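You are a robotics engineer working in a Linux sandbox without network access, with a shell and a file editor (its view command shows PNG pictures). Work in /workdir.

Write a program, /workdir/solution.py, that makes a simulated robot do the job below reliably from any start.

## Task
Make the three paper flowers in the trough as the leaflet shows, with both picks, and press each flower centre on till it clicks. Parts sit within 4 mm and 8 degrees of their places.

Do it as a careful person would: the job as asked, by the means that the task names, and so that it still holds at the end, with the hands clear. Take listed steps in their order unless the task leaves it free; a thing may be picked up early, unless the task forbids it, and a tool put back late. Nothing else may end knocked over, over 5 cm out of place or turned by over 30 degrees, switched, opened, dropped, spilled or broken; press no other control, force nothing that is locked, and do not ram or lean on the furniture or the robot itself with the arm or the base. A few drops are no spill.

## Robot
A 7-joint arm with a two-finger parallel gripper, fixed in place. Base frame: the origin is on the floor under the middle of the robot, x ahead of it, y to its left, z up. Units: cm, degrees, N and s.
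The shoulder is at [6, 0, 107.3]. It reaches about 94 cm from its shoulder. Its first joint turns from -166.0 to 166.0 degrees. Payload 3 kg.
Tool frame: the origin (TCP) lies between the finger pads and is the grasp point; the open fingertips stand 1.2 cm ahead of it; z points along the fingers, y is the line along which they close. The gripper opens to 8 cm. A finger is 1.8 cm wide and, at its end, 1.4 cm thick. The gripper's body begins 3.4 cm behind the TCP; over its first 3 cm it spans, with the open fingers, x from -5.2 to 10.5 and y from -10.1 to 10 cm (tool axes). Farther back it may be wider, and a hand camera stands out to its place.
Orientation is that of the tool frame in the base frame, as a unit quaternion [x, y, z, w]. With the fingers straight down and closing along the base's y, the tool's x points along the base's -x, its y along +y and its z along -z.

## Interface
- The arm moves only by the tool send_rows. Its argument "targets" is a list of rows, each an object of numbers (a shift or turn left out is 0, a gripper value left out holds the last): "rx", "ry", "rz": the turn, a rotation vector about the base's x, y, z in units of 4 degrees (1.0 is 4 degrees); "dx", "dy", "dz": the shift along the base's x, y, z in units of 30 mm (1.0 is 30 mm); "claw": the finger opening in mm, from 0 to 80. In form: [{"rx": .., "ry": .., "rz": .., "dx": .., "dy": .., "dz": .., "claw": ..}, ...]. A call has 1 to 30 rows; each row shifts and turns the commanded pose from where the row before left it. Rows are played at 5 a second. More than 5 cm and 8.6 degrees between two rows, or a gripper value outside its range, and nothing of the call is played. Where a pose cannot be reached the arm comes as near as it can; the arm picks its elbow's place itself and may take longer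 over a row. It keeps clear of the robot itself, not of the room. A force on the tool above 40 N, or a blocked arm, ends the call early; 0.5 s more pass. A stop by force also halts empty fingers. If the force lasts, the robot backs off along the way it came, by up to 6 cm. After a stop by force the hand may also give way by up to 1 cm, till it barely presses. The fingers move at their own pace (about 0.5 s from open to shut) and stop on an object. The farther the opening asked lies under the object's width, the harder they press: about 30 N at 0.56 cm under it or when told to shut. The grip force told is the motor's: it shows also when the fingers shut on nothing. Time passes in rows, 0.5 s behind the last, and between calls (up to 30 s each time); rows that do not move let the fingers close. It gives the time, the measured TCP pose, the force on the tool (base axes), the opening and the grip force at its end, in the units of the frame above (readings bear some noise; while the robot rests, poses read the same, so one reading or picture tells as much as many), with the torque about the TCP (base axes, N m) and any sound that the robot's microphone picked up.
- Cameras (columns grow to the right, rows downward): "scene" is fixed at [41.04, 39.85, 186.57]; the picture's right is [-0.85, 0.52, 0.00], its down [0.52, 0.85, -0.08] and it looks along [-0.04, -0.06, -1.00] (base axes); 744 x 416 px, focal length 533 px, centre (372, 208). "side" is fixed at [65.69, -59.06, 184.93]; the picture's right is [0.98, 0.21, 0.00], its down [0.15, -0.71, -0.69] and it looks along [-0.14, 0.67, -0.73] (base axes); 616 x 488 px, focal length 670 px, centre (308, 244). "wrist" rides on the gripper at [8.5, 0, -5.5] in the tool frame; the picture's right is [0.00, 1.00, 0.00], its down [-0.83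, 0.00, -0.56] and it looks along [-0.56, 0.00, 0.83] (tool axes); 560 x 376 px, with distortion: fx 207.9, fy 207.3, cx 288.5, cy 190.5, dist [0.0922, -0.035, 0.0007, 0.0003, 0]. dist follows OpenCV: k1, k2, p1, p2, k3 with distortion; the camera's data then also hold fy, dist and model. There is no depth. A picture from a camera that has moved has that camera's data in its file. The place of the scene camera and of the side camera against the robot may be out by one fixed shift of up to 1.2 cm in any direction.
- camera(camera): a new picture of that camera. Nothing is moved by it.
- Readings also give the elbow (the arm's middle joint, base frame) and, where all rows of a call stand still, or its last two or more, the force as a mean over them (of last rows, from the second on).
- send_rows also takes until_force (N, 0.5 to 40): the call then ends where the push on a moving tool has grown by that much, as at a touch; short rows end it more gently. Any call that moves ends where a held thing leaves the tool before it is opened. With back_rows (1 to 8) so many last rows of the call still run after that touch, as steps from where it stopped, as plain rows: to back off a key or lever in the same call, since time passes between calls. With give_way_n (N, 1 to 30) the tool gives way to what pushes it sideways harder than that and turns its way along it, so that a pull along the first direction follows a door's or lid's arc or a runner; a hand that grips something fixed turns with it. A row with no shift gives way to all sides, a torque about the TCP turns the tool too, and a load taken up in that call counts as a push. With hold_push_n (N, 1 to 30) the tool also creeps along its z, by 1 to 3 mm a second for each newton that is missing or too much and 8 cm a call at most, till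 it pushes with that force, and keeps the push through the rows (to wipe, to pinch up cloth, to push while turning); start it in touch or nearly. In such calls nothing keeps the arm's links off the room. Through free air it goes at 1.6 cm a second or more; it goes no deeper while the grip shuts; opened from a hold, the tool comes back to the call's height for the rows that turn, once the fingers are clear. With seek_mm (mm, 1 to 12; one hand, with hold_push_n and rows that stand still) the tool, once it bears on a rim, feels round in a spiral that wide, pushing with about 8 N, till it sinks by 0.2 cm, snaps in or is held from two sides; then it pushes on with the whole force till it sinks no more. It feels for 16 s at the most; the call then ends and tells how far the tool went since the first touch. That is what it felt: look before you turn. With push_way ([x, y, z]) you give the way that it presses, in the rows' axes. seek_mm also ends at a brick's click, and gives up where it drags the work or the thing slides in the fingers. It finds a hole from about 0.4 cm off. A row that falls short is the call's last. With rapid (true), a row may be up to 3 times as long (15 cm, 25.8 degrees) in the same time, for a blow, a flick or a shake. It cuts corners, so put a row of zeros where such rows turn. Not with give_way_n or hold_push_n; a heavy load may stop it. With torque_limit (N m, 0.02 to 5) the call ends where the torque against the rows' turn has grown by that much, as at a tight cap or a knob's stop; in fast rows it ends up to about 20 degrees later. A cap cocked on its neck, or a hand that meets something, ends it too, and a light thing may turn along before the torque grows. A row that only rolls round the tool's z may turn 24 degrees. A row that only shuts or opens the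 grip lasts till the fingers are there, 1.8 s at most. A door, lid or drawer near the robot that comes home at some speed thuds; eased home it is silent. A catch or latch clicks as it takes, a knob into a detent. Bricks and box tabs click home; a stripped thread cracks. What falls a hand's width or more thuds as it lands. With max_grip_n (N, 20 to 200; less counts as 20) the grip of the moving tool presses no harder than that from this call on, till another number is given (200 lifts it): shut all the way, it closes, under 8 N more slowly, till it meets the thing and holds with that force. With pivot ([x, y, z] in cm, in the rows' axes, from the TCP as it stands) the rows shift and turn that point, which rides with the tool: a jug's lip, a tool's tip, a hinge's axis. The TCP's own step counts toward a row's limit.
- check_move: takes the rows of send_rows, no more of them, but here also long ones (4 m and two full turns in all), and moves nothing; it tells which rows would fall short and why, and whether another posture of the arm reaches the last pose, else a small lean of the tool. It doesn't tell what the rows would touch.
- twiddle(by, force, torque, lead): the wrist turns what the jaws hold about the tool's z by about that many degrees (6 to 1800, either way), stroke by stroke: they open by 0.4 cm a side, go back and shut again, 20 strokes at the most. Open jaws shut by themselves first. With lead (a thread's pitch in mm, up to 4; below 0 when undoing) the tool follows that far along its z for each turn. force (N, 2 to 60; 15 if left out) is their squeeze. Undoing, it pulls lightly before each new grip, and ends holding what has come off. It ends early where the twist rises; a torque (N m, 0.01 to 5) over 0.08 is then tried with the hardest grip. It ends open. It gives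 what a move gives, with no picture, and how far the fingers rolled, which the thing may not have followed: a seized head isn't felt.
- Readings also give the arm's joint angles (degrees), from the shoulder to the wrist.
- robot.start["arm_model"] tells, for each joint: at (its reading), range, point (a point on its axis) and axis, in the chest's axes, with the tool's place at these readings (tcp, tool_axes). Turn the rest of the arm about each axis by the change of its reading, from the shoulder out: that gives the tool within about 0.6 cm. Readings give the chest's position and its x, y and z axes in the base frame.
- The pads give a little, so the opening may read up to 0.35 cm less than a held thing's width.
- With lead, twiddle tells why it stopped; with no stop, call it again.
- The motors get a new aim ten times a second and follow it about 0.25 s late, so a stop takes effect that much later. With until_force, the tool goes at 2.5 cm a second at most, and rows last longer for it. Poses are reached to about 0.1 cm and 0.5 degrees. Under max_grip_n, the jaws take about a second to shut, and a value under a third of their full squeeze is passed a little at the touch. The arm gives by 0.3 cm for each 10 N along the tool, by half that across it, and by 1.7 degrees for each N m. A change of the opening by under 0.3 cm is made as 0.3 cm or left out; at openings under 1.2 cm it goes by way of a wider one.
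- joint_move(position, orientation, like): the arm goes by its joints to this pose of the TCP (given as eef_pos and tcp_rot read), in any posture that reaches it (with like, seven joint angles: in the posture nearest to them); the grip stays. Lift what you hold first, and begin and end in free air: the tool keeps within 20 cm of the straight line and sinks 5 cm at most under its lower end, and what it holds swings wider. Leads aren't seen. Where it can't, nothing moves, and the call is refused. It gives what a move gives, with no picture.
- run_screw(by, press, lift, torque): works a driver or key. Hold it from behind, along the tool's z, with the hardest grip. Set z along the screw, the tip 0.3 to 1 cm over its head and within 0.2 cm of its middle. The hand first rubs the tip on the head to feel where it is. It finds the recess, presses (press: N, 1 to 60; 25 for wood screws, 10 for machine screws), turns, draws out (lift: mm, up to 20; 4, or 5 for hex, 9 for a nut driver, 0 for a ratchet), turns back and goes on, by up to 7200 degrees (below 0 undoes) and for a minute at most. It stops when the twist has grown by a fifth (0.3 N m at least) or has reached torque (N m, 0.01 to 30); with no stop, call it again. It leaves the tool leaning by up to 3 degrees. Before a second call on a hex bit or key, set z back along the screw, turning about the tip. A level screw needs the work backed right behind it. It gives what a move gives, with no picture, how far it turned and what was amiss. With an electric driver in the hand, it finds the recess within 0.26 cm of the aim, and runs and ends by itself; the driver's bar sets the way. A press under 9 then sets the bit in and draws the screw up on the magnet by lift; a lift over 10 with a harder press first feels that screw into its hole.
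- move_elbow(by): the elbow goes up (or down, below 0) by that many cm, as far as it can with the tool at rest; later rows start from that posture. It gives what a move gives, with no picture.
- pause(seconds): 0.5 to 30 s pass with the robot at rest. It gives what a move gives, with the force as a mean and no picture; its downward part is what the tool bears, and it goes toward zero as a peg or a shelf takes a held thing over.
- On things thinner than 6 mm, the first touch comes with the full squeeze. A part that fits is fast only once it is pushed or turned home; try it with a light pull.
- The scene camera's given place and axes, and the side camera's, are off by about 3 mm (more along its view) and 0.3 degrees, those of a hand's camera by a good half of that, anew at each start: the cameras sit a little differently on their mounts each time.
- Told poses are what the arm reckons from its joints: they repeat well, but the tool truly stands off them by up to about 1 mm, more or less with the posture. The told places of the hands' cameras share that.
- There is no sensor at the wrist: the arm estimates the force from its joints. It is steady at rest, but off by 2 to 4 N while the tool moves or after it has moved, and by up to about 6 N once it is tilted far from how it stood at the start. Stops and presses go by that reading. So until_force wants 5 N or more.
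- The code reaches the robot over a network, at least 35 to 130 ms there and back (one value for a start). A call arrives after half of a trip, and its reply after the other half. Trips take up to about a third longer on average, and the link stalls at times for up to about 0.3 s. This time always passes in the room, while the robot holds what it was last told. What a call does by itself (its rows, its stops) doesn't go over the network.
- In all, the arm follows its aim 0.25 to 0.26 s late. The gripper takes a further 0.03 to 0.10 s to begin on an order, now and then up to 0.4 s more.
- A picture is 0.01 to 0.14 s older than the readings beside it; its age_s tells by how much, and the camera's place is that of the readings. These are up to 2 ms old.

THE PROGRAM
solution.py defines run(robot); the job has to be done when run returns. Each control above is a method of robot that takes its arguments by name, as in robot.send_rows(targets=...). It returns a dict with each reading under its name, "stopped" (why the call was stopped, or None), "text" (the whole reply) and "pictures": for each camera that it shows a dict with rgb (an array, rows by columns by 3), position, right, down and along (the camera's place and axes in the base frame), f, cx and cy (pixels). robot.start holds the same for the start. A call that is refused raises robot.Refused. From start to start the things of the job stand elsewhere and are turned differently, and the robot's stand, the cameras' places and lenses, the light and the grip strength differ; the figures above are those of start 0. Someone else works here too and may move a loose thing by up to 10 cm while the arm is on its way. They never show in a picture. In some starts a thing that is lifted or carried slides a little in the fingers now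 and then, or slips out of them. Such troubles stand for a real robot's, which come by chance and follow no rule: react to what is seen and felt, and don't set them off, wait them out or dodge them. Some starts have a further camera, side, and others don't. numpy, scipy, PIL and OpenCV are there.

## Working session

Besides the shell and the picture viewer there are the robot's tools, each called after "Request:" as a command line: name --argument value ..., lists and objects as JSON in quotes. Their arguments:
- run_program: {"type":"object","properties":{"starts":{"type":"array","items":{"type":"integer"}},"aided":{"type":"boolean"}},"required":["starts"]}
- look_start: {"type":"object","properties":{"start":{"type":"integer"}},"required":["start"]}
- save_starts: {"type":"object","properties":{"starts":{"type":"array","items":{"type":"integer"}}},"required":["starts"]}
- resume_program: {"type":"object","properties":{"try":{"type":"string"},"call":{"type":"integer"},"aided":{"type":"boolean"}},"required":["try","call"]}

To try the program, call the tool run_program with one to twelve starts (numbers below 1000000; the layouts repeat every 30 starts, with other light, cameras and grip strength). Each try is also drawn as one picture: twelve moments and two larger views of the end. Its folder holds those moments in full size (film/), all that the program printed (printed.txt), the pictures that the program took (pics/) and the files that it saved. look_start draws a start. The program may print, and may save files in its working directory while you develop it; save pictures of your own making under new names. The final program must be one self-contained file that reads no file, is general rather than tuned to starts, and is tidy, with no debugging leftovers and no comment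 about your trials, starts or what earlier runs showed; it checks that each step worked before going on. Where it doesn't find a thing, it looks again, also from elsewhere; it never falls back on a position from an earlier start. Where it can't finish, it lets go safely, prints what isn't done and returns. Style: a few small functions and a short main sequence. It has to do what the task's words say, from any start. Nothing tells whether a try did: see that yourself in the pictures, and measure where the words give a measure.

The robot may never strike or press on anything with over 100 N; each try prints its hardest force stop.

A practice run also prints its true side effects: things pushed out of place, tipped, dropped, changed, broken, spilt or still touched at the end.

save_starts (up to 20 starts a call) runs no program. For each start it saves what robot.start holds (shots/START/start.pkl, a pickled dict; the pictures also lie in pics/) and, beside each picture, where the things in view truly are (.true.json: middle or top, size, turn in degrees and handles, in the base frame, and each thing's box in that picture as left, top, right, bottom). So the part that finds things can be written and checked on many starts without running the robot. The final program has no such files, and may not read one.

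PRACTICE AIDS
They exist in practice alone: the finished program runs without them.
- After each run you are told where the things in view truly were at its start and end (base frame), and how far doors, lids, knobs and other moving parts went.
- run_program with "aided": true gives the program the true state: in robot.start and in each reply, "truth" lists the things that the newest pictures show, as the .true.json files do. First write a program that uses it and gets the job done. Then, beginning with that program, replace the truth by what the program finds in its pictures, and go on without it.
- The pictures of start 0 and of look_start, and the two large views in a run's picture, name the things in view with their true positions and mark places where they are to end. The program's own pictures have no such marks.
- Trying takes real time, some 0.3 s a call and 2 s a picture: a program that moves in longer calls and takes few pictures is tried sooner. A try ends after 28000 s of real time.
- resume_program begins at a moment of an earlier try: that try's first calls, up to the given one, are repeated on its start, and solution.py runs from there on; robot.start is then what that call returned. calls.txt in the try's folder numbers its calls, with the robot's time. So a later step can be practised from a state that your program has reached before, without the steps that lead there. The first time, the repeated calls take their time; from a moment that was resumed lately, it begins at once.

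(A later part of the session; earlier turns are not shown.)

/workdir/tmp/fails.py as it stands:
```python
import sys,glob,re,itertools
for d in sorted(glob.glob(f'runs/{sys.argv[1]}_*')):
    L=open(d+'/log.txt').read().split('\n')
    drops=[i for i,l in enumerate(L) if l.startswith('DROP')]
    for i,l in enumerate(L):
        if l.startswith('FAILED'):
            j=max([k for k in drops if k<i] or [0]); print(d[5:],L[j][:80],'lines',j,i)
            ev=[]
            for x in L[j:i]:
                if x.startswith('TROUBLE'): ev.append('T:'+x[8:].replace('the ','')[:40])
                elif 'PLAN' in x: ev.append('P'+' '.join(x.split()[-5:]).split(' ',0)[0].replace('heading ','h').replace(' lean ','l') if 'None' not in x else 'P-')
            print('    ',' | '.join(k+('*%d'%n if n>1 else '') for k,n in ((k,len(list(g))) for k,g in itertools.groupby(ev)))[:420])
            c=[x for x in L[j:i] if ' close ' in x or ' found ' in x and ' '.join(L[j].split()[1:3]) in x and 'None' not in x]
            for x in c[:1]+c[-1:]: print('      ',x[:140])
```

Request:
run_program --starts '[2,5,7,8,9,10,14,17,19,22,26,28]' --aided true

```text
start 2: the program ran to its end; ended at 2715 s after 1818 calls; force stops 0; side effects: none; picture: runs/057_start2/film.png
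truly, at the start (base frame, cm): flower trough middle [46.2, 40.2, 77.4], turned 167.0 degrees; short stem middle [73.3, 25.0, 79.9], turned -50.0 degrees; leaf pair middle [25.3, 50.4, 76.7], turned -51.0 degrees; large petal ring middle [30.4, 69.2, 76.9], turned -41.0 degrees; small petal ring middle [30.9, 56.8, 76.8], turned -41.0 degrees; long stem middle [77.5, 20.0, 81.4], turned -50.0 degrees; leaf pair middle [18.9, 56.0, 76.7], turned -36.0 degrees; large petal ring middle [24.0, 74.8, 76.9], turned -41.0 degrees; small petal ring middle [24.5, 62.4, 76.8], turned -41.0 degrees; medium stem middle [69.1, 30.0, 80.6], turned -50.0 degrees; leaf pair middle [12.5, 61.6, 76.7], turned -21.0 degrees; large petal ring middle [36.9, 63.6, 76.9], turned -41.0 degrees; small petal ring middle [18.2, 68.0, 76.8], turned -41.0 degrees; heart pick middle [68.7, 16.5, 78.3], turned -50.0 degrees; butterfly pick middle [63.9, 22.2, 78.3], turned -50.0 degrees; flower centre middle [75.1, 12.7, 76.3], turned 161.0 degrees
truly, at the end (base frame, cm): flower trough middle [46.2, 40.2, 77.4], turned 167.0 degrees; short stem middle [53.4, 38.0, 81.5], turned -74.0 degrees; leaf pair middle [19.2, 55.8, 75.9], turned -72.0 degrees; large petal ring middle [53.5, 38.0, 83.9], turned -133.0 degrees; small petal ring middle [53.5, 38.0, 84.7], turned -13.0 degrees; long stem middle [46.1, 39.6, 83.0], turned -28.0 degrees; leaf pair middle [53.4, 38.0, 81.5], turned 7.0 degrees; large petal ring middle [46.1, 39.6, 86.9], turned -120.0 degrees; small petal ring middle [46.1, 39.7, 87.7], turned -102.0 degrees; medium stem middle [38.8, 41.3, 82.2], turned 35.0 degrees; leaf pair middle [46.1, 39.6, 81.5], turned -173.0 degrees; large petal ring middle [38.8, 41.3, 85.4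], turned 23.0 degrees; small petal ring middle [38.9, 41.3, 86.2], turned -48.0 degrees; heart pick middle [66.6, 17.4, 77.0], turned 32.0 degrees; butterfly pick middle [43.0, 43.0, 79.9], turned -13.0 degrees; flower centre middle [53.4, 37.9, 85.9], turned -128.0 degrees
red pick 94 FAILED 280; green leaves 81 ok 72; green leaves 0 FAILED 294; blue ring 83 ok 126; yellow centre 81 ok 99; brown centre 80 ok 480
calls 1818 pics 386 cpu 514 done 16

start 5: the program ran to its end; ended at 2240 s after 1786 calls; force stops 0; side effects: none; picture: runs/057_start5/film.png
truly, at the start (base frame, cm): flower trough middle [46.4, 41.6, 77.4], turned 22.0 degrees; short stem middle [77.4, 29.1, 79.9], turned -48.0 degrees; leaf pair middle [25.1, 57.6, 76.7], turned -57.0 degrees; large petal ring middle [32.2, 75.8, 76.9], turned -47.0 degrees; small petal ring middle [31.3, 63.4, 76.8], turned -47.0 degrees; long stem middle [81.8, 24.3, 81.4], turned -48.0 degrees; leaf pair middle [19.3, 63.9, 76.7], turned -42.0 degrees; large petal ring middle [26.4, 82.0, 76.9], turned -47.0 degrees; small petal ring middle [25.6, 69.7, 76.8], turned -47.0 degrees; medium stem middle [73.1, 33.9, 80.6], turned -48.0 degrees; leaf pair middle [13.5, 70.1, 76.7], turned -27.0 degrees; large petal ring middle [38.0, 69.5, 76.9], turned -47.0 degrees; small petal ring middle [19.8, 75.8, 76.8], turned -47.0 degrees; heart pick middle [73.1, 20.5, 78.3], turned -48.0 degrees; butterfly pick middle [68.0, 26.1, 78.3], turned -48.0 degrees; flower centre middle [76.1, 23.4, 76.3], turned 110.0 degrees
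truly, at the end (base frame, cm): flower trough middle [46.4, 41.6, 77.4], turned 22.0 degrees; short stem middle [39.2, 39.3, 81.5], turned -83.0 degrees; leaf pair middle [39.3, 39.3, 81.5], turned -137.0 degrees; large petal ring middle [39.2, 39.3, 83.9], turned 82.0 degrees; small petal ring middle [39.2, 39.3, 84.7], turned -158.0 degrees; long stem middle [46.2, 42.1, 83.0], turned -23.0 degrees; leaf pair middle [46.2, 42.1, 81.5], turned -137.0 degrees; large petal ring middle [46.2, 42.2, 86.9], turned -13.0 degrees; small petal ring middle [46.2, 42.2, 87.7], turned -111.0 degrees; medium stem middle [53.1, 45.0, 82.2], turned -56.0 degrees; leaf pair middle [53.1, 45.0, 81.5], turned -137.0 degrees; large petal ring middle [37.6, 69.2, 77.1], turned -58.0 degrees; small petal ring middle [19.8, 75.8, 76.8], turned -47.0 degrees; heart pick middle [43.7, 38.3, 79.9], turned 22.0 degrees; butterfly pick middle [52.5, 31.2, 75.1], turned -97.0 degrees; flower centre middle [39.2, 39.3, 85.9], turned -179.0 degrees
teal pick 85 FAILED 371; green leaves 81 ok 97; pink ring 81 ok 136; yellow ring 81 ok 142; blue ring 0 FAILED 304; white ring 81 ok 272; yellow centre 81 ok 97; brown centre 81 ok 88
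calls 1786 pics 431 cpu 233 done 13

start 7: the program ran to its end; ended at 2153 s after 3160 calls; force stops 0; side effects: none; picture: runs/057_start7/film.png
truly, at the start (base frame, cm): flower trough middle [45.6, 47.0, 77.4], turned -130.0 degrees; short stem middle [68.5, 31.0, 79.9], turned -34.0 degrees; leaf pair middle [21.3, 56.7, 76.7], turned -55.0 degrees; large petal ring middle [27.7, 75.1, 76.9], turned -45.0 degrees; small petal ring middle [27.3, 62.8, 76.8], turned -45.0 degrees; long stem middle [73.9, 27.3, 81.4], turned -34.0 degrees; leaf pair middle [15.3, 62.7, 76.7], turned -40.0 degrees; large petal ring middle [21.6, 81.1, 76.9], turned -45.0 degrees; small petal ring middle [21.3, 68.8, 76.8], turned -45.0 degrees; medium stem middle [63.1, 34.6, 80.6], turned -34.0 degrees; leaf pair middle [9.3, 68.8, 76.7], turned -25.0 degrees; large petal ring middle [33.7, 69.1, 76.9], turned -45.0 degrees; small petal ring middle [15.3, 74.7, 76.8], turned -45.0 degrees; heart pick middle [66.4, 21.5, 78.3], turned -34.0 degrees; butterfly pick middle [60.1, 25.7, 78.3], turned -34.0 degrees; flower centre middle [71.4, 15.2, 76.3], turned -67.0 degrees
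truly, at the end (base frame, cm): flower trough middle [45.6, 47.0, 77.4], turned -130.0 degrees; short stem middle [50.9, 52.3, 81.5], turned -11.0 degrees; leaf pair middle [41.1, 40.8, 81.5], turned -110.0 degrees; large petal ring middle [50.9, 52.3, 83.9], turned -70.0 degrees; small petal ring middle [50.8, 52.3, 84.7], turned -71.0 degrees; long stem middle [46.0, 46.6, 83.0], turned 11.0 degrees; leaf pair middle [46.0, 46.6, 81.5], turned -110.0 degrees; large petal ring middle [46.0, 46.6, 86.9], turned -93.0 degrees; small petal ring middle [46.0, 46.6, 87.7], turned -85.0 degrees; medium stem middle [41.1, 40.9, 82.2], turned -40.0 degrees; leaf pair middle [-0.6, 48.6, 76.2], turned -97.0 degrees; large petal ring middle [41.1, 40.8, 85.4], turned -130.0 degrees; small petal ring middle [41.2, 40.8, 86.2], turned -58.0 degrees; heart pick middle [46.5, 51.1, 79.9], turned 50.0 degrees; butterfly pick middle [41.6, 45.4, 79.9], turned 50.0 degrees; flower centre middle [50.9, 52.3, 85.9], turned -6.0 degrees
green leaves 81 FAILED 2042; green leaves 83 ok 121; yellow centre 81 ok 267; brown centre 83 ok 89; cream centre 81 ok 128
calls 3160 pics 312 cpu 380 done 17

start 8: the program ran to its end; ended at 2154 s after 2047 calls; force stops 0; side effects: none; picture: runs/057_start8/film.png
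truly, at the start (base frame, cm): flower trough middle [46.5, 32.7, 77.4], turned -154.0 degrees; short stem middle [69.2, 23.0, 79.9], turned -44.0 degrees; leaf pair middle [23.4, 43.3, 76.7], turned -61.0 degrees; large petal ring middle [31.5, 61.0, 76.9], turned -51.0 degrees; small petal ring middle [30.0, 48.7, 76.8], turned -51.0 degrees; long stem middle [73.9, 18.5, 81.4], turned -44.0 degrees; leaf pair middle [18.0, 49.8, 76.7], turned -46.0 degrees; large petal ring middle [26.1, 67.5, 76.9], turned -51.0 degrees; small petal ring middle [24.6, 55.2, 76.8], turned -51.0 degrees; medium stem middle [64.6, 27.6, 80.6], turned -44.0 degrees; leaf pair middle [12.6, 56.4, 76.7], turned -31.0 degrees; large petal ring middle [37.0, 54.3, 76.9], turned -51.0 degrees; small petal ring middle [19.2, 61.8, 76.8], turned -51.0 degrees; heart pick middle [65.5, 14.1, 78.3], turned -44.0 degrees; butterfly pick middle [60.1, 19.3, 78.3], turned -44.0 degrees; flower centre middle [75.6, 22.7, 76.3], turned -177.0 degrees
truly, at the end (base frame, cm): flower trough middle [46.5, 32.7, 77.4], turned -154.0 degrees; short stem middle [53.6, 35.4, 81.5], turned -35.0 degrees; leaf pair middle [53.6, 35.4, 81.5], turned -132.0 degrees; large petal ring middle [53.6, 35.4, 83.9], turned -94.0 degrees; small petal ring middle [53.6, 35.4, 84.7], turned -95.0 degrees; long stem middle [46.8, 32.2, 83.0], turned 173.0 degrees; leaf pair middle [46.8, 32.2, 81.5], turned -132.0 degrees; large petal ring middle [46.8, 32.2, 86.9], turned -116.0 degrees; small petal ring middle [46.8, 32.2, 87.7], turned -107.0 degrees; medium stem middle [40.0, 28.9, 82.2], turned -20.0 degrees; leaf pair middle [40.0, 28.9, 81.5], turned -134.0 degrees; large petal ring middle [39.9, 28.9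, 85.4], turned -154.0 degrees; small petal ring middle [40.0, 28.9, 86.2], turned -82.0 degrees; heart pick middle [49.1, 36.1, 79.9], turned 26.0 degrees; butterfly pick middle [42.3, 32.9, 79.9], turned 26.0 degrees; flower centre middle [53.6, 35.4, 85.9], turned -140.0 degrees
teal pick 86 ok 67; dark green stem 89 ok 955; green leaves 81 ok 225; orange ring 81 ok 78; yellow centre 81 ok 140; brown centre 83 ok 85; cream centre 81 ok 91
calls 2047 pics 324 cpu 354 done 17

start 9: the program ran to its end; ended at 1837 s after 1555 calls; force stops 2, the hardest at 40 N; side effects: none; picture: runs/057_start9/film.png
truly, at the start (base frame, cm): flower trough middle [56.1, 28.0, 77.4], turned 70.0 degrees; short stem middle [82.1, 20.1, 79.9], turned -49.0 degrees; leaf pair middle [28.3, 45.1, 76.7], turned -63.0 degrees; large petal ring middle [37.3, 62.4, 76.9], turned -53.0 degrees; small petal ring middle [35.1, 50.2, 76.8], turned -53.0 degrees; long stem middle [86.3, 15.3, 81.4], turned -49.0 degrees; leaf pair middle [23.2, 51.9, 76.7], turned -48.0 degrees; large petal ring middle [32.2, 69.2, 76.9], turned -53.0 degrees; small petal ring middle [30.1, 57.0, 76.8], turned -53.0 degrees; medium stem middle [77.8, 25.0, 80.6], turned -49.0 degrees; leaf pair middle [18.2, 58.8, 76.7], turned -33.0 degrees; large petal ring middle [42.4, 55.5, 76.9], turned -53.0 degrees; small petal ring middle [25.0, 63.8, 76.8], turned -53.0 degrees; heart pick middle [77.6, 11.6, 78.3], turned -49.0 degrees; butterfly pick middle [72.7, 17.2, 78.3], turned -49.0 degrees; flower centre middle [82.6, 10.1, 76.3], turned -92.0 degrees
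truly, at the end (base frame, cm): flower trough middle [56.1, 28.0, 77.4], turned 70.0 degrees; short stem middle [53.1, 21.2, 81.5], turned -6.0 degrees; leaf pair middle [53.1, 21.2, 81.5], turned -90.0 degrees; large petal ring middle [53.1, 21.2, 83.9], turned -110.0 degrees; small petal ring middle [53.0, 21.2, 84.7], turned -109.0 degrees; long stem middle [55.6, 28.2, 83.0], turned -21.0 degrees; leaf pair middle [55.6, 28.2, 81.5], turned -87.0 degrees; large petal ring middle [55.6, 28.2, 86.9], turned -110.0 degrees; small petal ring middle [55.6, 28.2, 87.7], turned -110.0 degrees; medium stem middle [58.1, 35.3, 82.2], turned -5.0 degrees; leaf pair middle [58.1, 35.3, 81.5], turned -87.0 degrees; large petal ring middle [58.2, 35.2, 85.4], turned -74.0 degrees; small petal ring middle [58.2, 35.3, 86.2], turned -73.0 degrees; heart pick middle [56.7, 23.8, 79.9], turned -110.0 degrees; butterfly pick middle [68.1, 5.2, 75.6], turned -152.0 degrees; flower centre middle [53.1, 21.2, 85.9], turned -39.0 degrees
teal pick 85 FAILED 600; green leaves 81 ok 70; green leaves 81 ok 71; yellow ring 81 ok 115; cream centre 81 ok 138
calls 1555 pics 303 cpu 196 done 16

start 10: the program ran to its end; ended at 1478 s after 1142 calls; force stops 0; side effects: flowers stem on the floor; picture: runs/057_start10/film.png
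truly, at the start (base frame, cm): flower trough middle [56.4, 33.7, 77.4], turned 180.0 degrees; short stem middle [83.3, 24.7, 79.9], turned -38.0 degrees; leaf pair middle [35.8, 48.3, 76.7], turned -47.0 degrees; large petal ring middle [39.5, 67.3, 76.9], turned -37.0 degrees; small petal ring middle [40.9, 55.0, 76.8], turned -37.0 degrees; long stem middle [88.5, 20.7, 81.4], turned -38.0 degrees; leaf pair middle [29.0, 53.4, 76.7], turned -32.0 degrees; large petal ring middle [32.7, 72.5, 76.9], turned -37.0 degrees; small petal ring middle [34.1, 60.2, 76.8], turned -37.0 degrees; medium stem middle [78.2, 28.7, 80.6], turned -38.0 degrees; leaf pair middle [22.2, 58.5, 76.7], turned -17.0 degrees; large petal ring middle [46.4, 62.2, 76.9], turned -37.0 degrees; small petal ring middle [27.4, 65.2, 76.8], turned -37.0 degrees; heart pick middle [80.6, 15.5, 78.3], turned -38.0 degrees; butterfly pick middle [74.7, 20.1, 78.3], turned -38.0 degrees; flower centre middle [75.6, 14.6, 76.3], turned -79.0 degrees
truly, at the end (base frame, cm): flower trough middle [56.6, 33.5, 77.4], turned 180.0 degrees; short stem middle [64.1, 32.9, 81.5], turned -34.0 degrees; leaf pair middle [64.1, 32.9, 81.5], turned -160.0 degrees; large petal ring middle [64.1, 32.9, 83.9], turned 179.0 degrees; small petal ring middle [64.1, 33.0, 84.7], turned 179.0 degrees; long stem middle [56.6, 32.9, 83.0], turned 20.0 degrees; leaf pair middle [56.6, 32.9, 81.5], turned -160.0 degrees; large petal ring middle [56.6, 32.9, 86.9], turned -71.0 degrees; small petal ring middle [56.6, 32.9, 87.7], turned -45.0 degrees; medium stem middle [65.8, 4.6, 0.5], turned 69.0 degrees; leaf pair middle [22.2, 58.5, 76.7], turned -17.0 degrees; large petal ring middle [46.4, 62.2, 76.9],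 turned -37.0 degrees; small petal ring middle [27.4, 65.2, 76.8], turned -37.0 degrees; heart pick middle [60.4, 35.5, 79.9], turned 0.0 degrees; butterfly pick middle [52.9, 35.5, 79.9], turned 0.0 degrees; flower centre middle [64.1, 32.9, 85.9], turned -78.0 degrees
red pick 85 ok 68; teal pick 85 ok 69; light brown stem 87 FAILED 334; green leaves 81 ok 164; green leaves 81 ok 71; pink ring 81 ok 86; brown centre 83 ok 91
calls 1142 pics 276 cpu 203 done 12

start 14: the program ran to its end; ended at 2140 s after 2401 calls; force stops 0; side effects: none; picture: runs/057_start14/film.png
truly, at the start (base frame, cm): flower trough middle [51.9, 45.1, 77.4], turned 144.0 degrees; short stem middle [77.6, 30.5, 79.9], turned -39.0 degrees; leaf pair middle [27.7, 53.0, 76.7], turned -63.0 degrees; large petal ring middle [36.4, 70.4, 76.9], turned -53.0 degrees; small petal ring middle [34.4, 58.2, 76.8], turned -53.0 degrees; long stem middle [82.7, 26.5, 81.4], turned -39.0 degrees; leaf pair middle [22.5, 59.8, 76.7], turned -48.0 degrees; large petal ring middle [31.3, 77.2, 76.9], turned -53.0 degrees; small petal ring middle [29.3, 64.9, 76.8], turned -53.0 degrees; medium stem middle [72.6, 34.6, 80.6], turned -39.0 degrees; leaf pair middle [17.4, 66.6, 76.7], turned -33.0 degrees; large petal ring middle [41.6, 63.6, 76.9], turned -53.0 degrees; small petal ring middle [24.2, 71.7, 76.8], turned -53.0 degrees; heart pick middle [74.7, 21.3, 78.3], turned -39.0 degrees; butterfly pick middle [68.9, 26.0, 78.3], turned -39.0 degrees; flower centre middle [79.3, 14.8, 76.3], turned 143.0 degrees
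truly, at the end (base frame, cm): flower trough middle [51.9, 45.1, 77.4], turned 144.0 degrees; short stem middle [57.6, 40.2, 81.5], turned 24.0 degrees; leaf pair middle [57.6, 40.2, 81.5], turned -17.0 degrees; large petal ring middle [57.6, 40.2, 83.9], turned -96.0 degrees; small petal ring middle [57.6, 40.2, 84.7], turned -36.0 degrees; long stem middle [51.6, 44.6, 83.0], turned 23.0 degrees; leaf pair middle [45.5, 49.1, 81.5], turned -12.0 degrees; large petal ring middle [51.6, 44.6, 86.9], turned -71.0 degrees; small petal ring middle [51.6, 44.7, 87.7], turned -80.0 degrees; medium stem middle [45.5, 49.1, 82.2], turned -1.0 degrees; leaf pair middle [51.6, 44.7, 81.5], turned -17.0 degrees; large petal ring middle [45.6, 49.1, 85.4], turned 0.0 degrees; small petal ring middle [45.6, 49.1, 86.2], turned 5.0 degrees; heart pick middle [56.1, 44.5, 79.9], turned -36.0 degrees; butterfly pick middle [50.1, 48.9, 79.9], turned -36.0 degrees; flower centre middle [73.1, 16.7, 76.3], turned -117.0 degrees
red pick 86 ok 69; light brown stem 87 ok 74; green leaves 83 ok 96; pink ring 83 ok 94; blue ring 92 ok 106; white ring 87 ok 97; purple ring 81 ok 158; yellow centre 81 FAILED 921; brown centre 80 ok 412; cream centre 81 ok 103
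calls 2401 pics 350 cpu 221 done 16

start 17: the program ran to its end; ended at 1657 s after 1462 calls; force stops 0; side effects: none; picture: runs/057_start17/film.png
truly, at the start (base frame, cm): flower trough middle [49.1, 50.6, 77.4], turned -126.0 degrees; short stem middle [77.0, 32.3, 79.9], turned -42.0 degrees; leaf pair middle [28.9, 53.3, 76.7], turned -58.0 degrees; large petal ring middle [36.1, 71.3, 76.9], turned -48.0 degrees; small petal ring middle [35.2, 59.0, 76.8], turned -48.0 degrees; long stem middle [81.9, 27.9, 81.4], turned -42.0 degrees; leaf pair middle [23.2, 59.5, 76.7], turned -43.0 degrees; large petal ring middle [30.4, 77.6, 76.9], turned -48.0 degrees; small petal ring middle [29.5, 65.3, 76.8], turned -48.0 degrees; medium stem middle [72.1, 36.6, 80.6], turned -42.0 degrees; leaf pair middle [17.5, 65.8, 76.7], turned -28.0 degrees; large petal ring middle [41.9, 65.0, 76.9], turned -48.0 degrees; small petal ring middle [23.8, 71.5, 76.8], turned -48.0 degrees; heart pick middle [73.6, 23.2, 78.3], turned -42.0 degrees; butterfly pick middle [68.0, 28.2, 78.3], turned -42.0 degrees; flower centre middle [61.1, 20.5, 76.3], turned -137.0 degrees
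truly, at the end (base frame, cm): flower trough middle [49.1, 50.6, 77.4], turned -126.0 degrees; short stem middle [54.0, 56.3, 81.5], turned 19.0 degrees; leaf pair middle [54.0, 56.3, 81.5], turned -105.0 degrees; large petal ring middle [54.0, 56.3, 83.9], turned -126.0 degrees; small petal ring middle [54.0, 56.3, 84.7], turned -65.0 degrees; long stem middle [49.6, 50.2, 83.0], turned 9.0 degrees; leaf pair middle [49.6, 50.2, 81.5], turned -107.0 degrees; large petal ring middle [49.7, 50.2, 86.9], turned -89.0 degrees; small petal ring middle [49.6, 50.2, 87.7], turned -81.0 degrees; medium stem middle [45.2, 44.1, 82.2], turned -36.0 degrees; leaf pair middle [45.2, 44.1, 81.5], turned -104.0 degrees; large petal ring middle [45.2, 44.1, 85.4], turned -126.0 degrees; small petal ring middle [45.3, 44.1, 86.2], turned -55.0 degrees; heart pick middle [49.7, 54.8, 79.9], turned 54.0 degrees; butterfly pick middle [45.3, 48.7, 79.9], turned 53.0 degrees; flower centre middle [54.0, 56.3, 85.9], turned -47.0 degrees
light green stem 86 ok 191; green leaves 86 ok 195; green leaves 81 ok 70; green leaves 81 ok 106; yellow ring 81 ok 110; purple ring 81 ok 111; yellow centre 81 ok 96; brown centre 83 ok 170; cream centre 81 ok 90
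calls 1462 pics 302 cpu 135 done 17

start 19: the program ran to its end; ended at 2061 s after 1705 calls; force stops 2, the hardest at 55 N; side effects: none; picture: runs/057_start19/film.png
truly, at the start (base frame, cm): flower trough middle [58.3, 39.9, 77.4], turned -81.0 degrees; short stem middle [83.9, 22.6, 79.9], turned -53.0 degrees; leaf pair middle [36.6, 47.2, 76.7], turned -53.0 degrees; large petal ring middle [42.4, 65.8, 76.9], turned -43.0 degrees; small petal ring middle [42.4, 53.4, 76.8], turned -43.0 degrees; long stem middle [87.8, 17.4, 81.4], turned -53.0 degrees; leaf pair middle [30.4, 53.0, 76.7], turned -38.0 degrees; large petal ring middle [36.2, 71.6, 76.9], turned -43.0 degrees; small petal ring middle [36.2, 59.2, 76.8], turned -43.0 degrees; medium stem middle [79.9, 27.8, 80.6], turned -53.0 degrees; leaf pair middle [24.2, 58.9, 76.7], turned -23.0 degrees; large petal ring middle [48.6, 59.9, 76.9], turned -43.0 degrees; small petal ring middle [30.1, 65.0, 76.8], turned -43.0 degrees; heart pick middle [78.8, 14.4, 78.3], turned -53.0 degrees; butterfly pick middle [74.3, 20.3, 78.3], turned -53.0 degrees; flower centre middle [90.3, 9.4, 76.3], turned -115.0 degrees
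truly, at the end (base frame, cm): flower trough middle [58.3, 39.9, 77.4], turned -81.0 degrees; short stem middle [57.8, 47.4, 81.5], turned -38.0 degrees; leaf pair middle [58.8, 39.9, 81.5], turned -61.0 degrees; large petal ring middle [57.8, 47.4, 83.9], turned -82.0 degrees; small petal ring middle [57.8, 47.4, 84.7], turned -83.0 degrees; long stem middle [58.9, 39.9, 83.0], turned 20.0 degrees; leaf pair middle [57.8, 47.4, 81.5], turned -62.0 degrees; large petal ring middle [58.9, 39.9, 86.9], turned -83.0 degrees; small petal ring middle [58.8, 39.9, 87.7], turned -126.0 degrees; medium stem middle [60.0, 32.5, 82.2], turned -11.0 degrees; leaf pair middle [60.0, 32.5, 81.5], turned -60.0 degrees; large petal ring middle [60.0, 32.4, 85.4], turned -82.0 degrees; small petal ring middle [60.0, 32.5, 86.2], turned -81.0 degrees; heart pick middle [55.7, 43.3, 79.9], turned -81.0 degrees; butterfly pick middle [64.3, 13.1, 75.6], turned 9.0 degrees; flower centre middle [57.8, 47.4, 85.9], turned -72.0 degrees
red pick 85 ok 68; teal pick 85 FAILED 496; light brown stem 87 ok 153; pink ring 83 ok 111; orange ring 81 ok 119; yellow centre 81 ok 143; brown centre 91 ok 87; cream centre 83 ok 88
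calls 1705 pics 355 cpu 235 done 16

start 22: the program ran to its end; ended at 2493 s after 1785 calls; force stops 0; side effects: none; picture: runs/057_start22/film.png
truly, at the start (base frame, cm): flower trough middle [47.6, 36.0, 77.4], turned 57.0 degrees; short stem middle [67.0, 26.5, 79.9], turned -42.0 degrees; leaf pair middle [18.9, 49.5, 76.7], turned -57.0 degrees; large petal ring middle [25.9, 67.7, 76.9], turned -47.0 degrees; small petal ring middle [25.1, 55.3, 76.8], turned -47.0 degrees; long stem middle [71.8, 22.2, 81.4], turned -42.0 degrees; leaf pair middle [13.1, 55.7, 76.7], turned -42.0 degrees; large petal ring middle [20.1, 73.9, 76.9], turned -47.0 degrees; small petal ring middle [19.3, 61.5, 76.8], turned -47.0 degrees; medium stem middle [62.1, 30.8, 80.6], turned -42.0 degrees; leaf pair middle [7.3, 61.9, 76.7], turned -27.0 degrees; large petal ring middle [31.7, 61.4, 76.9], turned -47.0 degrees; small petal ring middle [13.5, 67.7, 76.8], turned -47.0 degrees; heart pick middle [63.5, 17.5, 78.3], turned -42.0 degrees; butterfly pick middle [58.0, 22.5, 78.3], turned -42.0 degrees; flower centre middle [67.2, 12.2, 76.3], turned -132.0 degrees
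truly, at the end (base frame, cm): flower trough middle [47.6, 36.0, 77.4], turned 57.0 degrees; short stem middle [43.1, 30.0, 81.5], turned 55.0 degrees; leaf pair middle [51.1, 42.7, 81.5], turned -102.0 degrees; large petal ring middle [43.1, 30.0, 83.9], turned -124.0 degrees; small petal ring middle [43.1, 30.1, 84.7], turned -64.0 degrees; long stem middle [47.1, 36.3, 83.0], turned -9.0 degrees; leaf pair middle [43.1, 30.0, 81.5], turned -102.0 degrees; large petal ring middle [47.2, 36.4, 86.9], turned -121.0 degrees; small petal ring middle [47.2, 36.4, 87.7], turned -32.0 degrees; medium stem middle [51.1, 42.6, 82.2], turned -3.0 degrees; leaf pair middle [47.1, 36.3, 81.5], turned -102.0 degrees; large petal ring middle [51.2, 42.6, 85.4], turned -85.0 degrees; small petal ring middle [51.2, 42.6, 86.2], turned -85.0 degrees; heart pick middle [47.3, 31.8, 79.9], turned 57.0 degrees; butterfly pick middle [49.0, 37.2, 79.7], turned -36.0 degrees; flower centre middle [43.1, 30.0, 85.9], turned -20.0 degrees
red pick 85 ok 70; teal pick 90 FAILED 433; light green stem 86 ok 185; green leaves 81 ok 85; green leaves 81 ok 93; green leaves 80 ok 98; pink ring 81 ok 91; blue ring 81 ok 87; orange ring 81 ok 100; yellow centre 81 ok 94; cream centre 81 ok 185
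calls 1785 pics 419 cpu 450 done 16

start 26: the program ran to its end; ended at 1565 s after 1266 calls; force stops 0; side effects: none; picture: runs/057_start26/film.png
truly, at the start (base frame, cm): flower trough middle [59.1, 41.0, 77.4], turned -151.0 degrees; short stem middle [81.3, 27.7, 79.9], turned -47.0 degrees; leaf pair middle [33.3, 47.1, 76.7], turned -58.0 degrees; large petal ring middle [40.6, 65.1, 76.9], turned -48.0 degrees; small petal ring middle [39.6, 52.8, 76.8], turned -48.0 degrees; long stem middle [85.7, 22.9, 81.4], turned -47.0 degrees; leaf pair middle [27.6, 53.4, 76.7], turned -43.0 degrees; large petal ring middle [35.0, 71.4, 76.9], turned -48.0 degrees; small petal ring middle [33.9, 59.1, 76.8], turned -48.0 degrees; medium stem middle [76.9, 32.5, 80.6], turned -47.0 degrees; leaf pair middle [21.9, 59.8, 76.7], turned -28.0 degrees; large petal ring middle [46.4, 58.7, 76.9], turned -48.0 degrees; small petal ring middle [28.3, 65.4, 76.8], turned -48.0 degrees; heart pick middle [77.1, 19.0, 78.3], turned -47.0 degrees; butterfly pick middle [72.0, 24.5, 78.3], turned -47.0 degrees; flower centre middle [76.6, 10.6, 76.3], turned -112.0 degrees
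truly, at the end (base frame, cm): flower trough middle [59.1, 41.0, 77.4], turned -151.0 degrees; short stem middle [65.9, 44.1, 81.5], turned -51.0 degrees; leaf pair middle [65.9, 44.1, 81.5], turned -130.0 degrees; large petal ring middle [65.9, 44.1, 83.9], turned -30.0 degrees; small petal ring middle [65.9, 44.1, 84.7], turned -91.0 degrees; long stem middle [59.4, 40.4, 83.0], turned -2.0 degrees; leaf pair middle [59.4, 40.4, 81.5], turned -127.0 degrees; large petal ring middle [59.4, 40.5, 86.9], turned -78.0 degrees; small petal ring middle [59.4, 40.5, 87.7], turned -104.0 degrees; medium stem middle [52.8, 36.7, 82.2], turned -16.0 degrees; leaf pair middle [52.9, 36.7, 81.5], turned -130.0 degrees; large petal ring middle [52.7, 36.7, 85.4], turned -150.0 degrees; small petal ring middle [52.8, 36.7, 86.2], turned -77.0 degrees; heart pick middle [61.4, 44.5, 79.9], turned 30.0 degrees; butterfly pick middle [54.8, 40.8, 79.9], turned 30.0 degrees; flower centre middle [65.9, 44.1, 85.9], turned -84.0 degrees
teal pick 85 ok 70; green leaves 81 ok 80; green leaves 81 ok 74; pink ring 81 ok 195; blue ring 81 ok 105; orange ring 81 ok 78; yellow centre 81 ok 92; cream centre 83 ok 98
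calls 1266 pics 288 cpu 125 done 17

start 28: the program ran to its end; ended at 2435 s after 1732 calls; force stops 2, the hardest at 40 N; side effects: none; picture: runs/057_start28/film.png
truly, at the start (base frame, cm): flower trough middle [56.7, 24.8, 77.4], turned 52.0 degrees; short stem middle [81.6, 13.0, 79.9], turned -49.0 degrees; leaf pair middle [36.1, 33.0, 76.7], turned -54.0 degrees; large petal ring middle [42.3, 51.4, 76.9], turned -44.0 degrees; small petal ring middle [42.0, 39.0, 76.8], turned -44.0 degrees; long stem middle [85.9, 8.1, 81.4], turned -49.0 degrees; leaf pair middle [30.0, 38.9, 76.7], turned -39.0 degrees; large petal ring middle [36.2, 57.4, 76.9], turned -44.0 degrees; small petal ring middle [36.0, 45.0, 76.8], turned -44.0 degrees; medium stem middle [77.3, 17.9, 80.6], turned -49.0 degrees; leaf pair middle [24.0, 44.9, 76.7], turned -24.0 degrees; large petal ring middle [48.4, 45.4, 76.9], turned -44.0 degrees; small petal ring middle [30.0, 50.9, 76.8], turned -44.0 degrees; heart pick middle [77.2, 4.4, 78.3], turned -49.0 degrees; butterfly pick middle [72.2, 10.1, 78.3], turned -49.0 degrees; flower centre middle [86.6, 2.5, 76.3], turned -65.0 degrees
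truly, at the end (base frame, cm): flower trough middle [55.6, 25.5, 77.4], turned 51.0 degrees; short stem middle [50.4, 20.1, 81.5], turned -43.0 degrees; leaf pair middle [37.8, 33.2, 76.2], turned -69.0 degrees; large petal ring middle [50.4, 20.1, 83.9], turned -70.0 degrees; small petal ring middle [50.4, 20.1, 84.7], turned -70.0 degrees; long stem middle [55.2, 25.9, 83.0], turned -9.0 degrees; leaf pair middle [50.4, 20.1, 81.5], turned -108.0 degrees; large petal ring middle [55.2, 25.9, 86.9], turned -22.0 degrees; small petal ring middle [55.1, 25.9, 87.7], turned -173.0 degrees; medium stem middle [59.9, 31.7, 82.2], turned -24.0 degrees; leaf pair middle [55.2, 25.9, 81.5], turned -109.0 degrees; large petal ring middle [60.0, 31.8, 85.4], turned 52.0 degrees; small petal ring middle [59.9, 31.7, 86.2], turned -93.0 degrees; heart pick middle [54.8, 21.3, 79.9], turned 51.0 degrees; butterfly pick middle [57.4, 27.2, 79.7], turned 56.0 degrees; flower centre middle [50.4, 20.1, 85.9], turned -39.0 degrees
teal pick 85 FAILED 298; light green stem 86 ok 195; green leaves 81 ok 75; green leaves 0 FAILED 227; yellow ring 81 ok 87; blue ring 92 ok 99; yellow centre 81 ok 170; cream centre 81 ok 220
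calls 1732 pics 448 cpu 332 done 16
```

```bash
cd /workdir && ls && wc -l src/*.py && python3 tmp/fails.py 057 | cut -c1-220 | head -80
```

```text
__pycache__
build.sh
bundle.py
cam.py
core.py
data.py
dev.py
ed.py
exp.sh
from.sh
lg.sh
off.py
pics
runs
rv.py
shapes.py
sheet.py
shots
solution.py
src
src_v43
src_v54
src_v56
st.py
start0
t1.py
t2.py
t3.py
t4.py
t5.py
t6.py
tmp
truth.py
tv.py
vis.py
   65 src/a_geometry.py
  200 src/b_things.py
  263 src/c_vision.py
  122 src/d_arm.py
  769 src/e_job.py
   67 src/z_dev.py
 1486 total
057_start10 DROP light brown stem [72.77 29.62 87.1 ] # 200 p 52 lines 244 606
     T:light brown stem is not in hand | T:light brown stem did not go in*6 | T:light brown stem is not in its place | P13.06 h1l4
        p91 found light brown stem 0.01 [88.85 21.04 75.44] yaw 142.3 tilt 0.0 
        p138 found light brown stem 0.11 [38.74 26.81 76.35] yaw 47.0 tilt 95.9 
057_start14 DROP yellow centre [75.1  19.75 81.09] # 991 p 233 lines 1236 1645
     T:yellow centre is not in hand | P-*7 | P15.26 h54l22 | P14.98 h54l22 | P15.58 h54l22 | P15.32 h54l22 | P16.68 h-36l0 | P18.99 h54l0 | P17.10 h-36l0 | P17.39 h144l0 | P-*7 | P15.19 h41l22 | P15.16 h41l22 | P15.56 h4
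        p238 found yellow centre 0.84 [73.51 19.11 76.25] yaw -34.1 tilt 90.0 | err [ 0.06 -0.05 -0.05] yaw 0.0 true tilt 89
        p252 close yellow centre 1.00 [73.16 16.7  75.86] yaw -3.7 tilt 0.1 | err [0.06 0.   0.36] yaw 0.0 true tilt 180
057_start19 DROP teal pick [65.75 27.98 84.7 ] # 92 p 26 lines 117 583
     T:teal pick is not in hand | P-*7 | P0.54 h23l0 | P0.55 h23l0 | P0.54 h23l0*2 | P0.58 h23l0 | P1.32 h23l0 | P0.82 h23l0 | P0.56 h23l0 | T:hand met something | P-*7 | P0.54 h23l0 | P0.55 h23l0 | P0.54 h23l0*2 | P0.58
        p29 found teal pick -0.00 [74.54 20.44 75.47] yaw 127.2 tilt 0.0 
        p112 close teal pick 0.83 [66.49  7.72 75.67] yaw -170.6 tilt 88.6 | err [ 0.02 -0.16  0.14] yaw 0.4 true tilt 90
057_start2 DROP red pick [66.08 20.15 94.36] # 24 p 8 lines 28 348
     T:red pick is not in hand | P16.95 h-47l12 | T:red pick is no longer where it was | P-*11 | P10.92 h-45l43 | P11.04 h-45l43 | P10.76 h-45l43 | P10.81 h-45l43
        p11 found red pick 0.29 [68.37 16.58 75.47] yaw 130.6 tilt 0.0 | err [ 0.87 -1.72  0.53] yaw -2.4 true tilt 79
        p95 found red pick 0.70 [65.11 19.74 77.13] yaw 32.9 tilt 90.0 | err [ 0.06 -0.06  0.13] yaw 0.9 true tilt 90
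057_start2 DROP green leaves [25.39 50.45 81.19] # 448 p 138 lines 579 1319
     T:green leaves is not in hand | P0.68 h144l0 | P0.56 h159l0 | P-*7 | P2.88 h110l0 | P2.16 h110l0 | P-*15 | P2.16 h110l0*2 | P-*2 | P2.76 h110l0 | P-*8 | P1.40 h109l0 | P- | P0.46 h109l0 | P1.40 h109l0 | P- | P2.16 h
        p141 found green leaves 0.70 [19.06 56.   76.3 ] yaw 144.0 tilt 0.0 | err [ 0.16 -0.    0.08] yaw -0.0 true tilt 0
        p228 close green leaves 0.91 [24.41 55.7  76.46] yaw 108.8 tilt 179.8 | err [0.01 0.   0.08] yaw -0.2 true tilt 180
057_start22 DROP teal pick [55.43 28.54 90.37] # 94 p 26 lines 119 613
     T:teal pick is not in hand | P-*6 | T:no room to take teal pick | P-*6 | T:no room to take teal pick | P-*6 | P10.88 h72l0 | P13.58 h72l0 | P12.07 h72l0 | P-*10 | T:no room to take teal pick | P-*6 | T:no room to ta
        p29 found teal pick 0.00 [63.91 17.74 75.49] yaw 138.2 tilt 0.0 
        p113 close teal pick 0.88 [47.15 34.99 80.06] yaw 141.2 tilt 92.6 | err [ 0.04 -0.08  0.23] yaw -1.8 true tilt 90
057_start28 DROP teal pick [67.81 16.17 84.7 ] # 57 p 17 lines 75 423
     T:teal pick is not in hand | P11.00 h-36l0 | P5.78 h132l43 | T:teal pick did not go in*3 | P0.81 h-21l0 | T:teal pick is no longer where it was | P9.14 h95l43 | T:teal pick is not in hand
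        p20 found teal pick 0.00 [72.46 10.28 75.46] yaw 131.3 tilt 0.0 
        p102 close teal pick 0.78 [60.   25.2  79.79] yaw -174.7 tilt 90.1 | err [ 0.04 -0.05  0.08] yaw -0.7 true tilt 90
057_start28 DROP green leaves [36.96 32.66 81.19] # 648 p 163 lines 729 1041
     T:green leaves is not in hand | P0.25 h156l0 | T:green leaves was not found | P-*7 | P6.39 h101l0 | P3.29 h101l0 | P-*4 | P2.05 h101l0 | P1.61 h101l0
        p166 found green leaves 0.71 [24.08 44.85 76.3 ] yaw 155.3 tilt 0.0 | err [ 0.08 -0.05  0.08] yaw -0.7 true tilt 0
        p261 found green leaves 0.08 [37.02 34.31 74.96] yaw 119.8 tilt 7.4 | err [-0.81  1.26 -0.77] yaw 8.8 true tilt 85
057_start5 DROP teal pick [58.89 34.04 84.7 ] # 52 p 15 lines 66 510
     T:teal pick is not in hand | P-*6 | P11.03 h161l0*2 | P11.02 h161l0 | P11.54 h161l0 | P11.03 h161l0 | P17.75 h161l0 | P11.03 h161l0 | P- | P11.66 h175l0 | T:jaws missed teal pick | P11.63 h175l0 | T:jaws missed teal
        p18 found teal pick 0.00 [68.32 26.25 75.47] yaw 132.3 tilt 0.0 
        p102 close teal pick 0.93 [55.38 30.8  75.23] yaw -97.3 tilt 91.5 | err [ 0.05 -0.04  0.06] yaw -0.3 true tilt 90
057_start5 DROP yellow ring [29.39 75.92 81.24] # 876 p 193 lines 1089 1486
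     T:yellow ring is not in hand | P2.44 h43l7 | P3.92 h6l15 | T:place of blue ring was not seen*11
        p196 found yellow ring 0.92 [29.36 74.7  76.3 ] yaw -10.7 tilt 0.0 | err [-0.14 -0.7   0.78] yaw 1.3 true tilt 3
        p218 close blue ring 0.86 [37.97 69.4  76.61] yaw 22.2 tilt 44.8 | err [ 0.03  0.11 -0.01] yaw 8.2 true tilt 45
057_start7 DROP green leaves [20.85 42.32 81.21] # 2121 p 107 lines 770 830
     T:green leaves is not in hand | P-*9 | P3.35 h152l0 | P4.34 h152l0 | P3.10 h152l0 | P5.69 h152l0 | P3.36 h152l0
        p110 found green leaves 0.67 [-0.47 51.77 76.3 ] yaw 151.6 tilt 0.0 | err [0.03 0.17 0.08] yaw -0.4 true tilt 0
        p114 close green leaves 0.98 [-0.54 51.66 76.34] yaw 151.9 tilt 0.8 | err [-0.04  0.05  0.12] yaw -0.1 true tilt 0
057_start9 DROP teal pick [63.23 26.89 84.7 ] # 54 p 16 lines 73 530
     T:teal pick is not in hand | P-*5 | P11.76 h175l0 | P11.78 h-5l0 | P11.85 h175l0 | P14.97 h-5l35 | P11.76 h175l0 | P11.83 h175l0 | P-*2 | P11.73 h-3l0 | T:jaws missed teal pick | P11.73 h-3l0 | T:jaws missed teal pi
        p19 found teal pick -0.00 [72.93 17.6  75.49] yaw 131.0 tilt 0.0 
        p103 found teal pick 0.84 [73.07  3.66 76.09] yaw -152.9 tilt 93.5 | err [-0.03  0.    0.32] yaw -0.9 true tilt 90
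```

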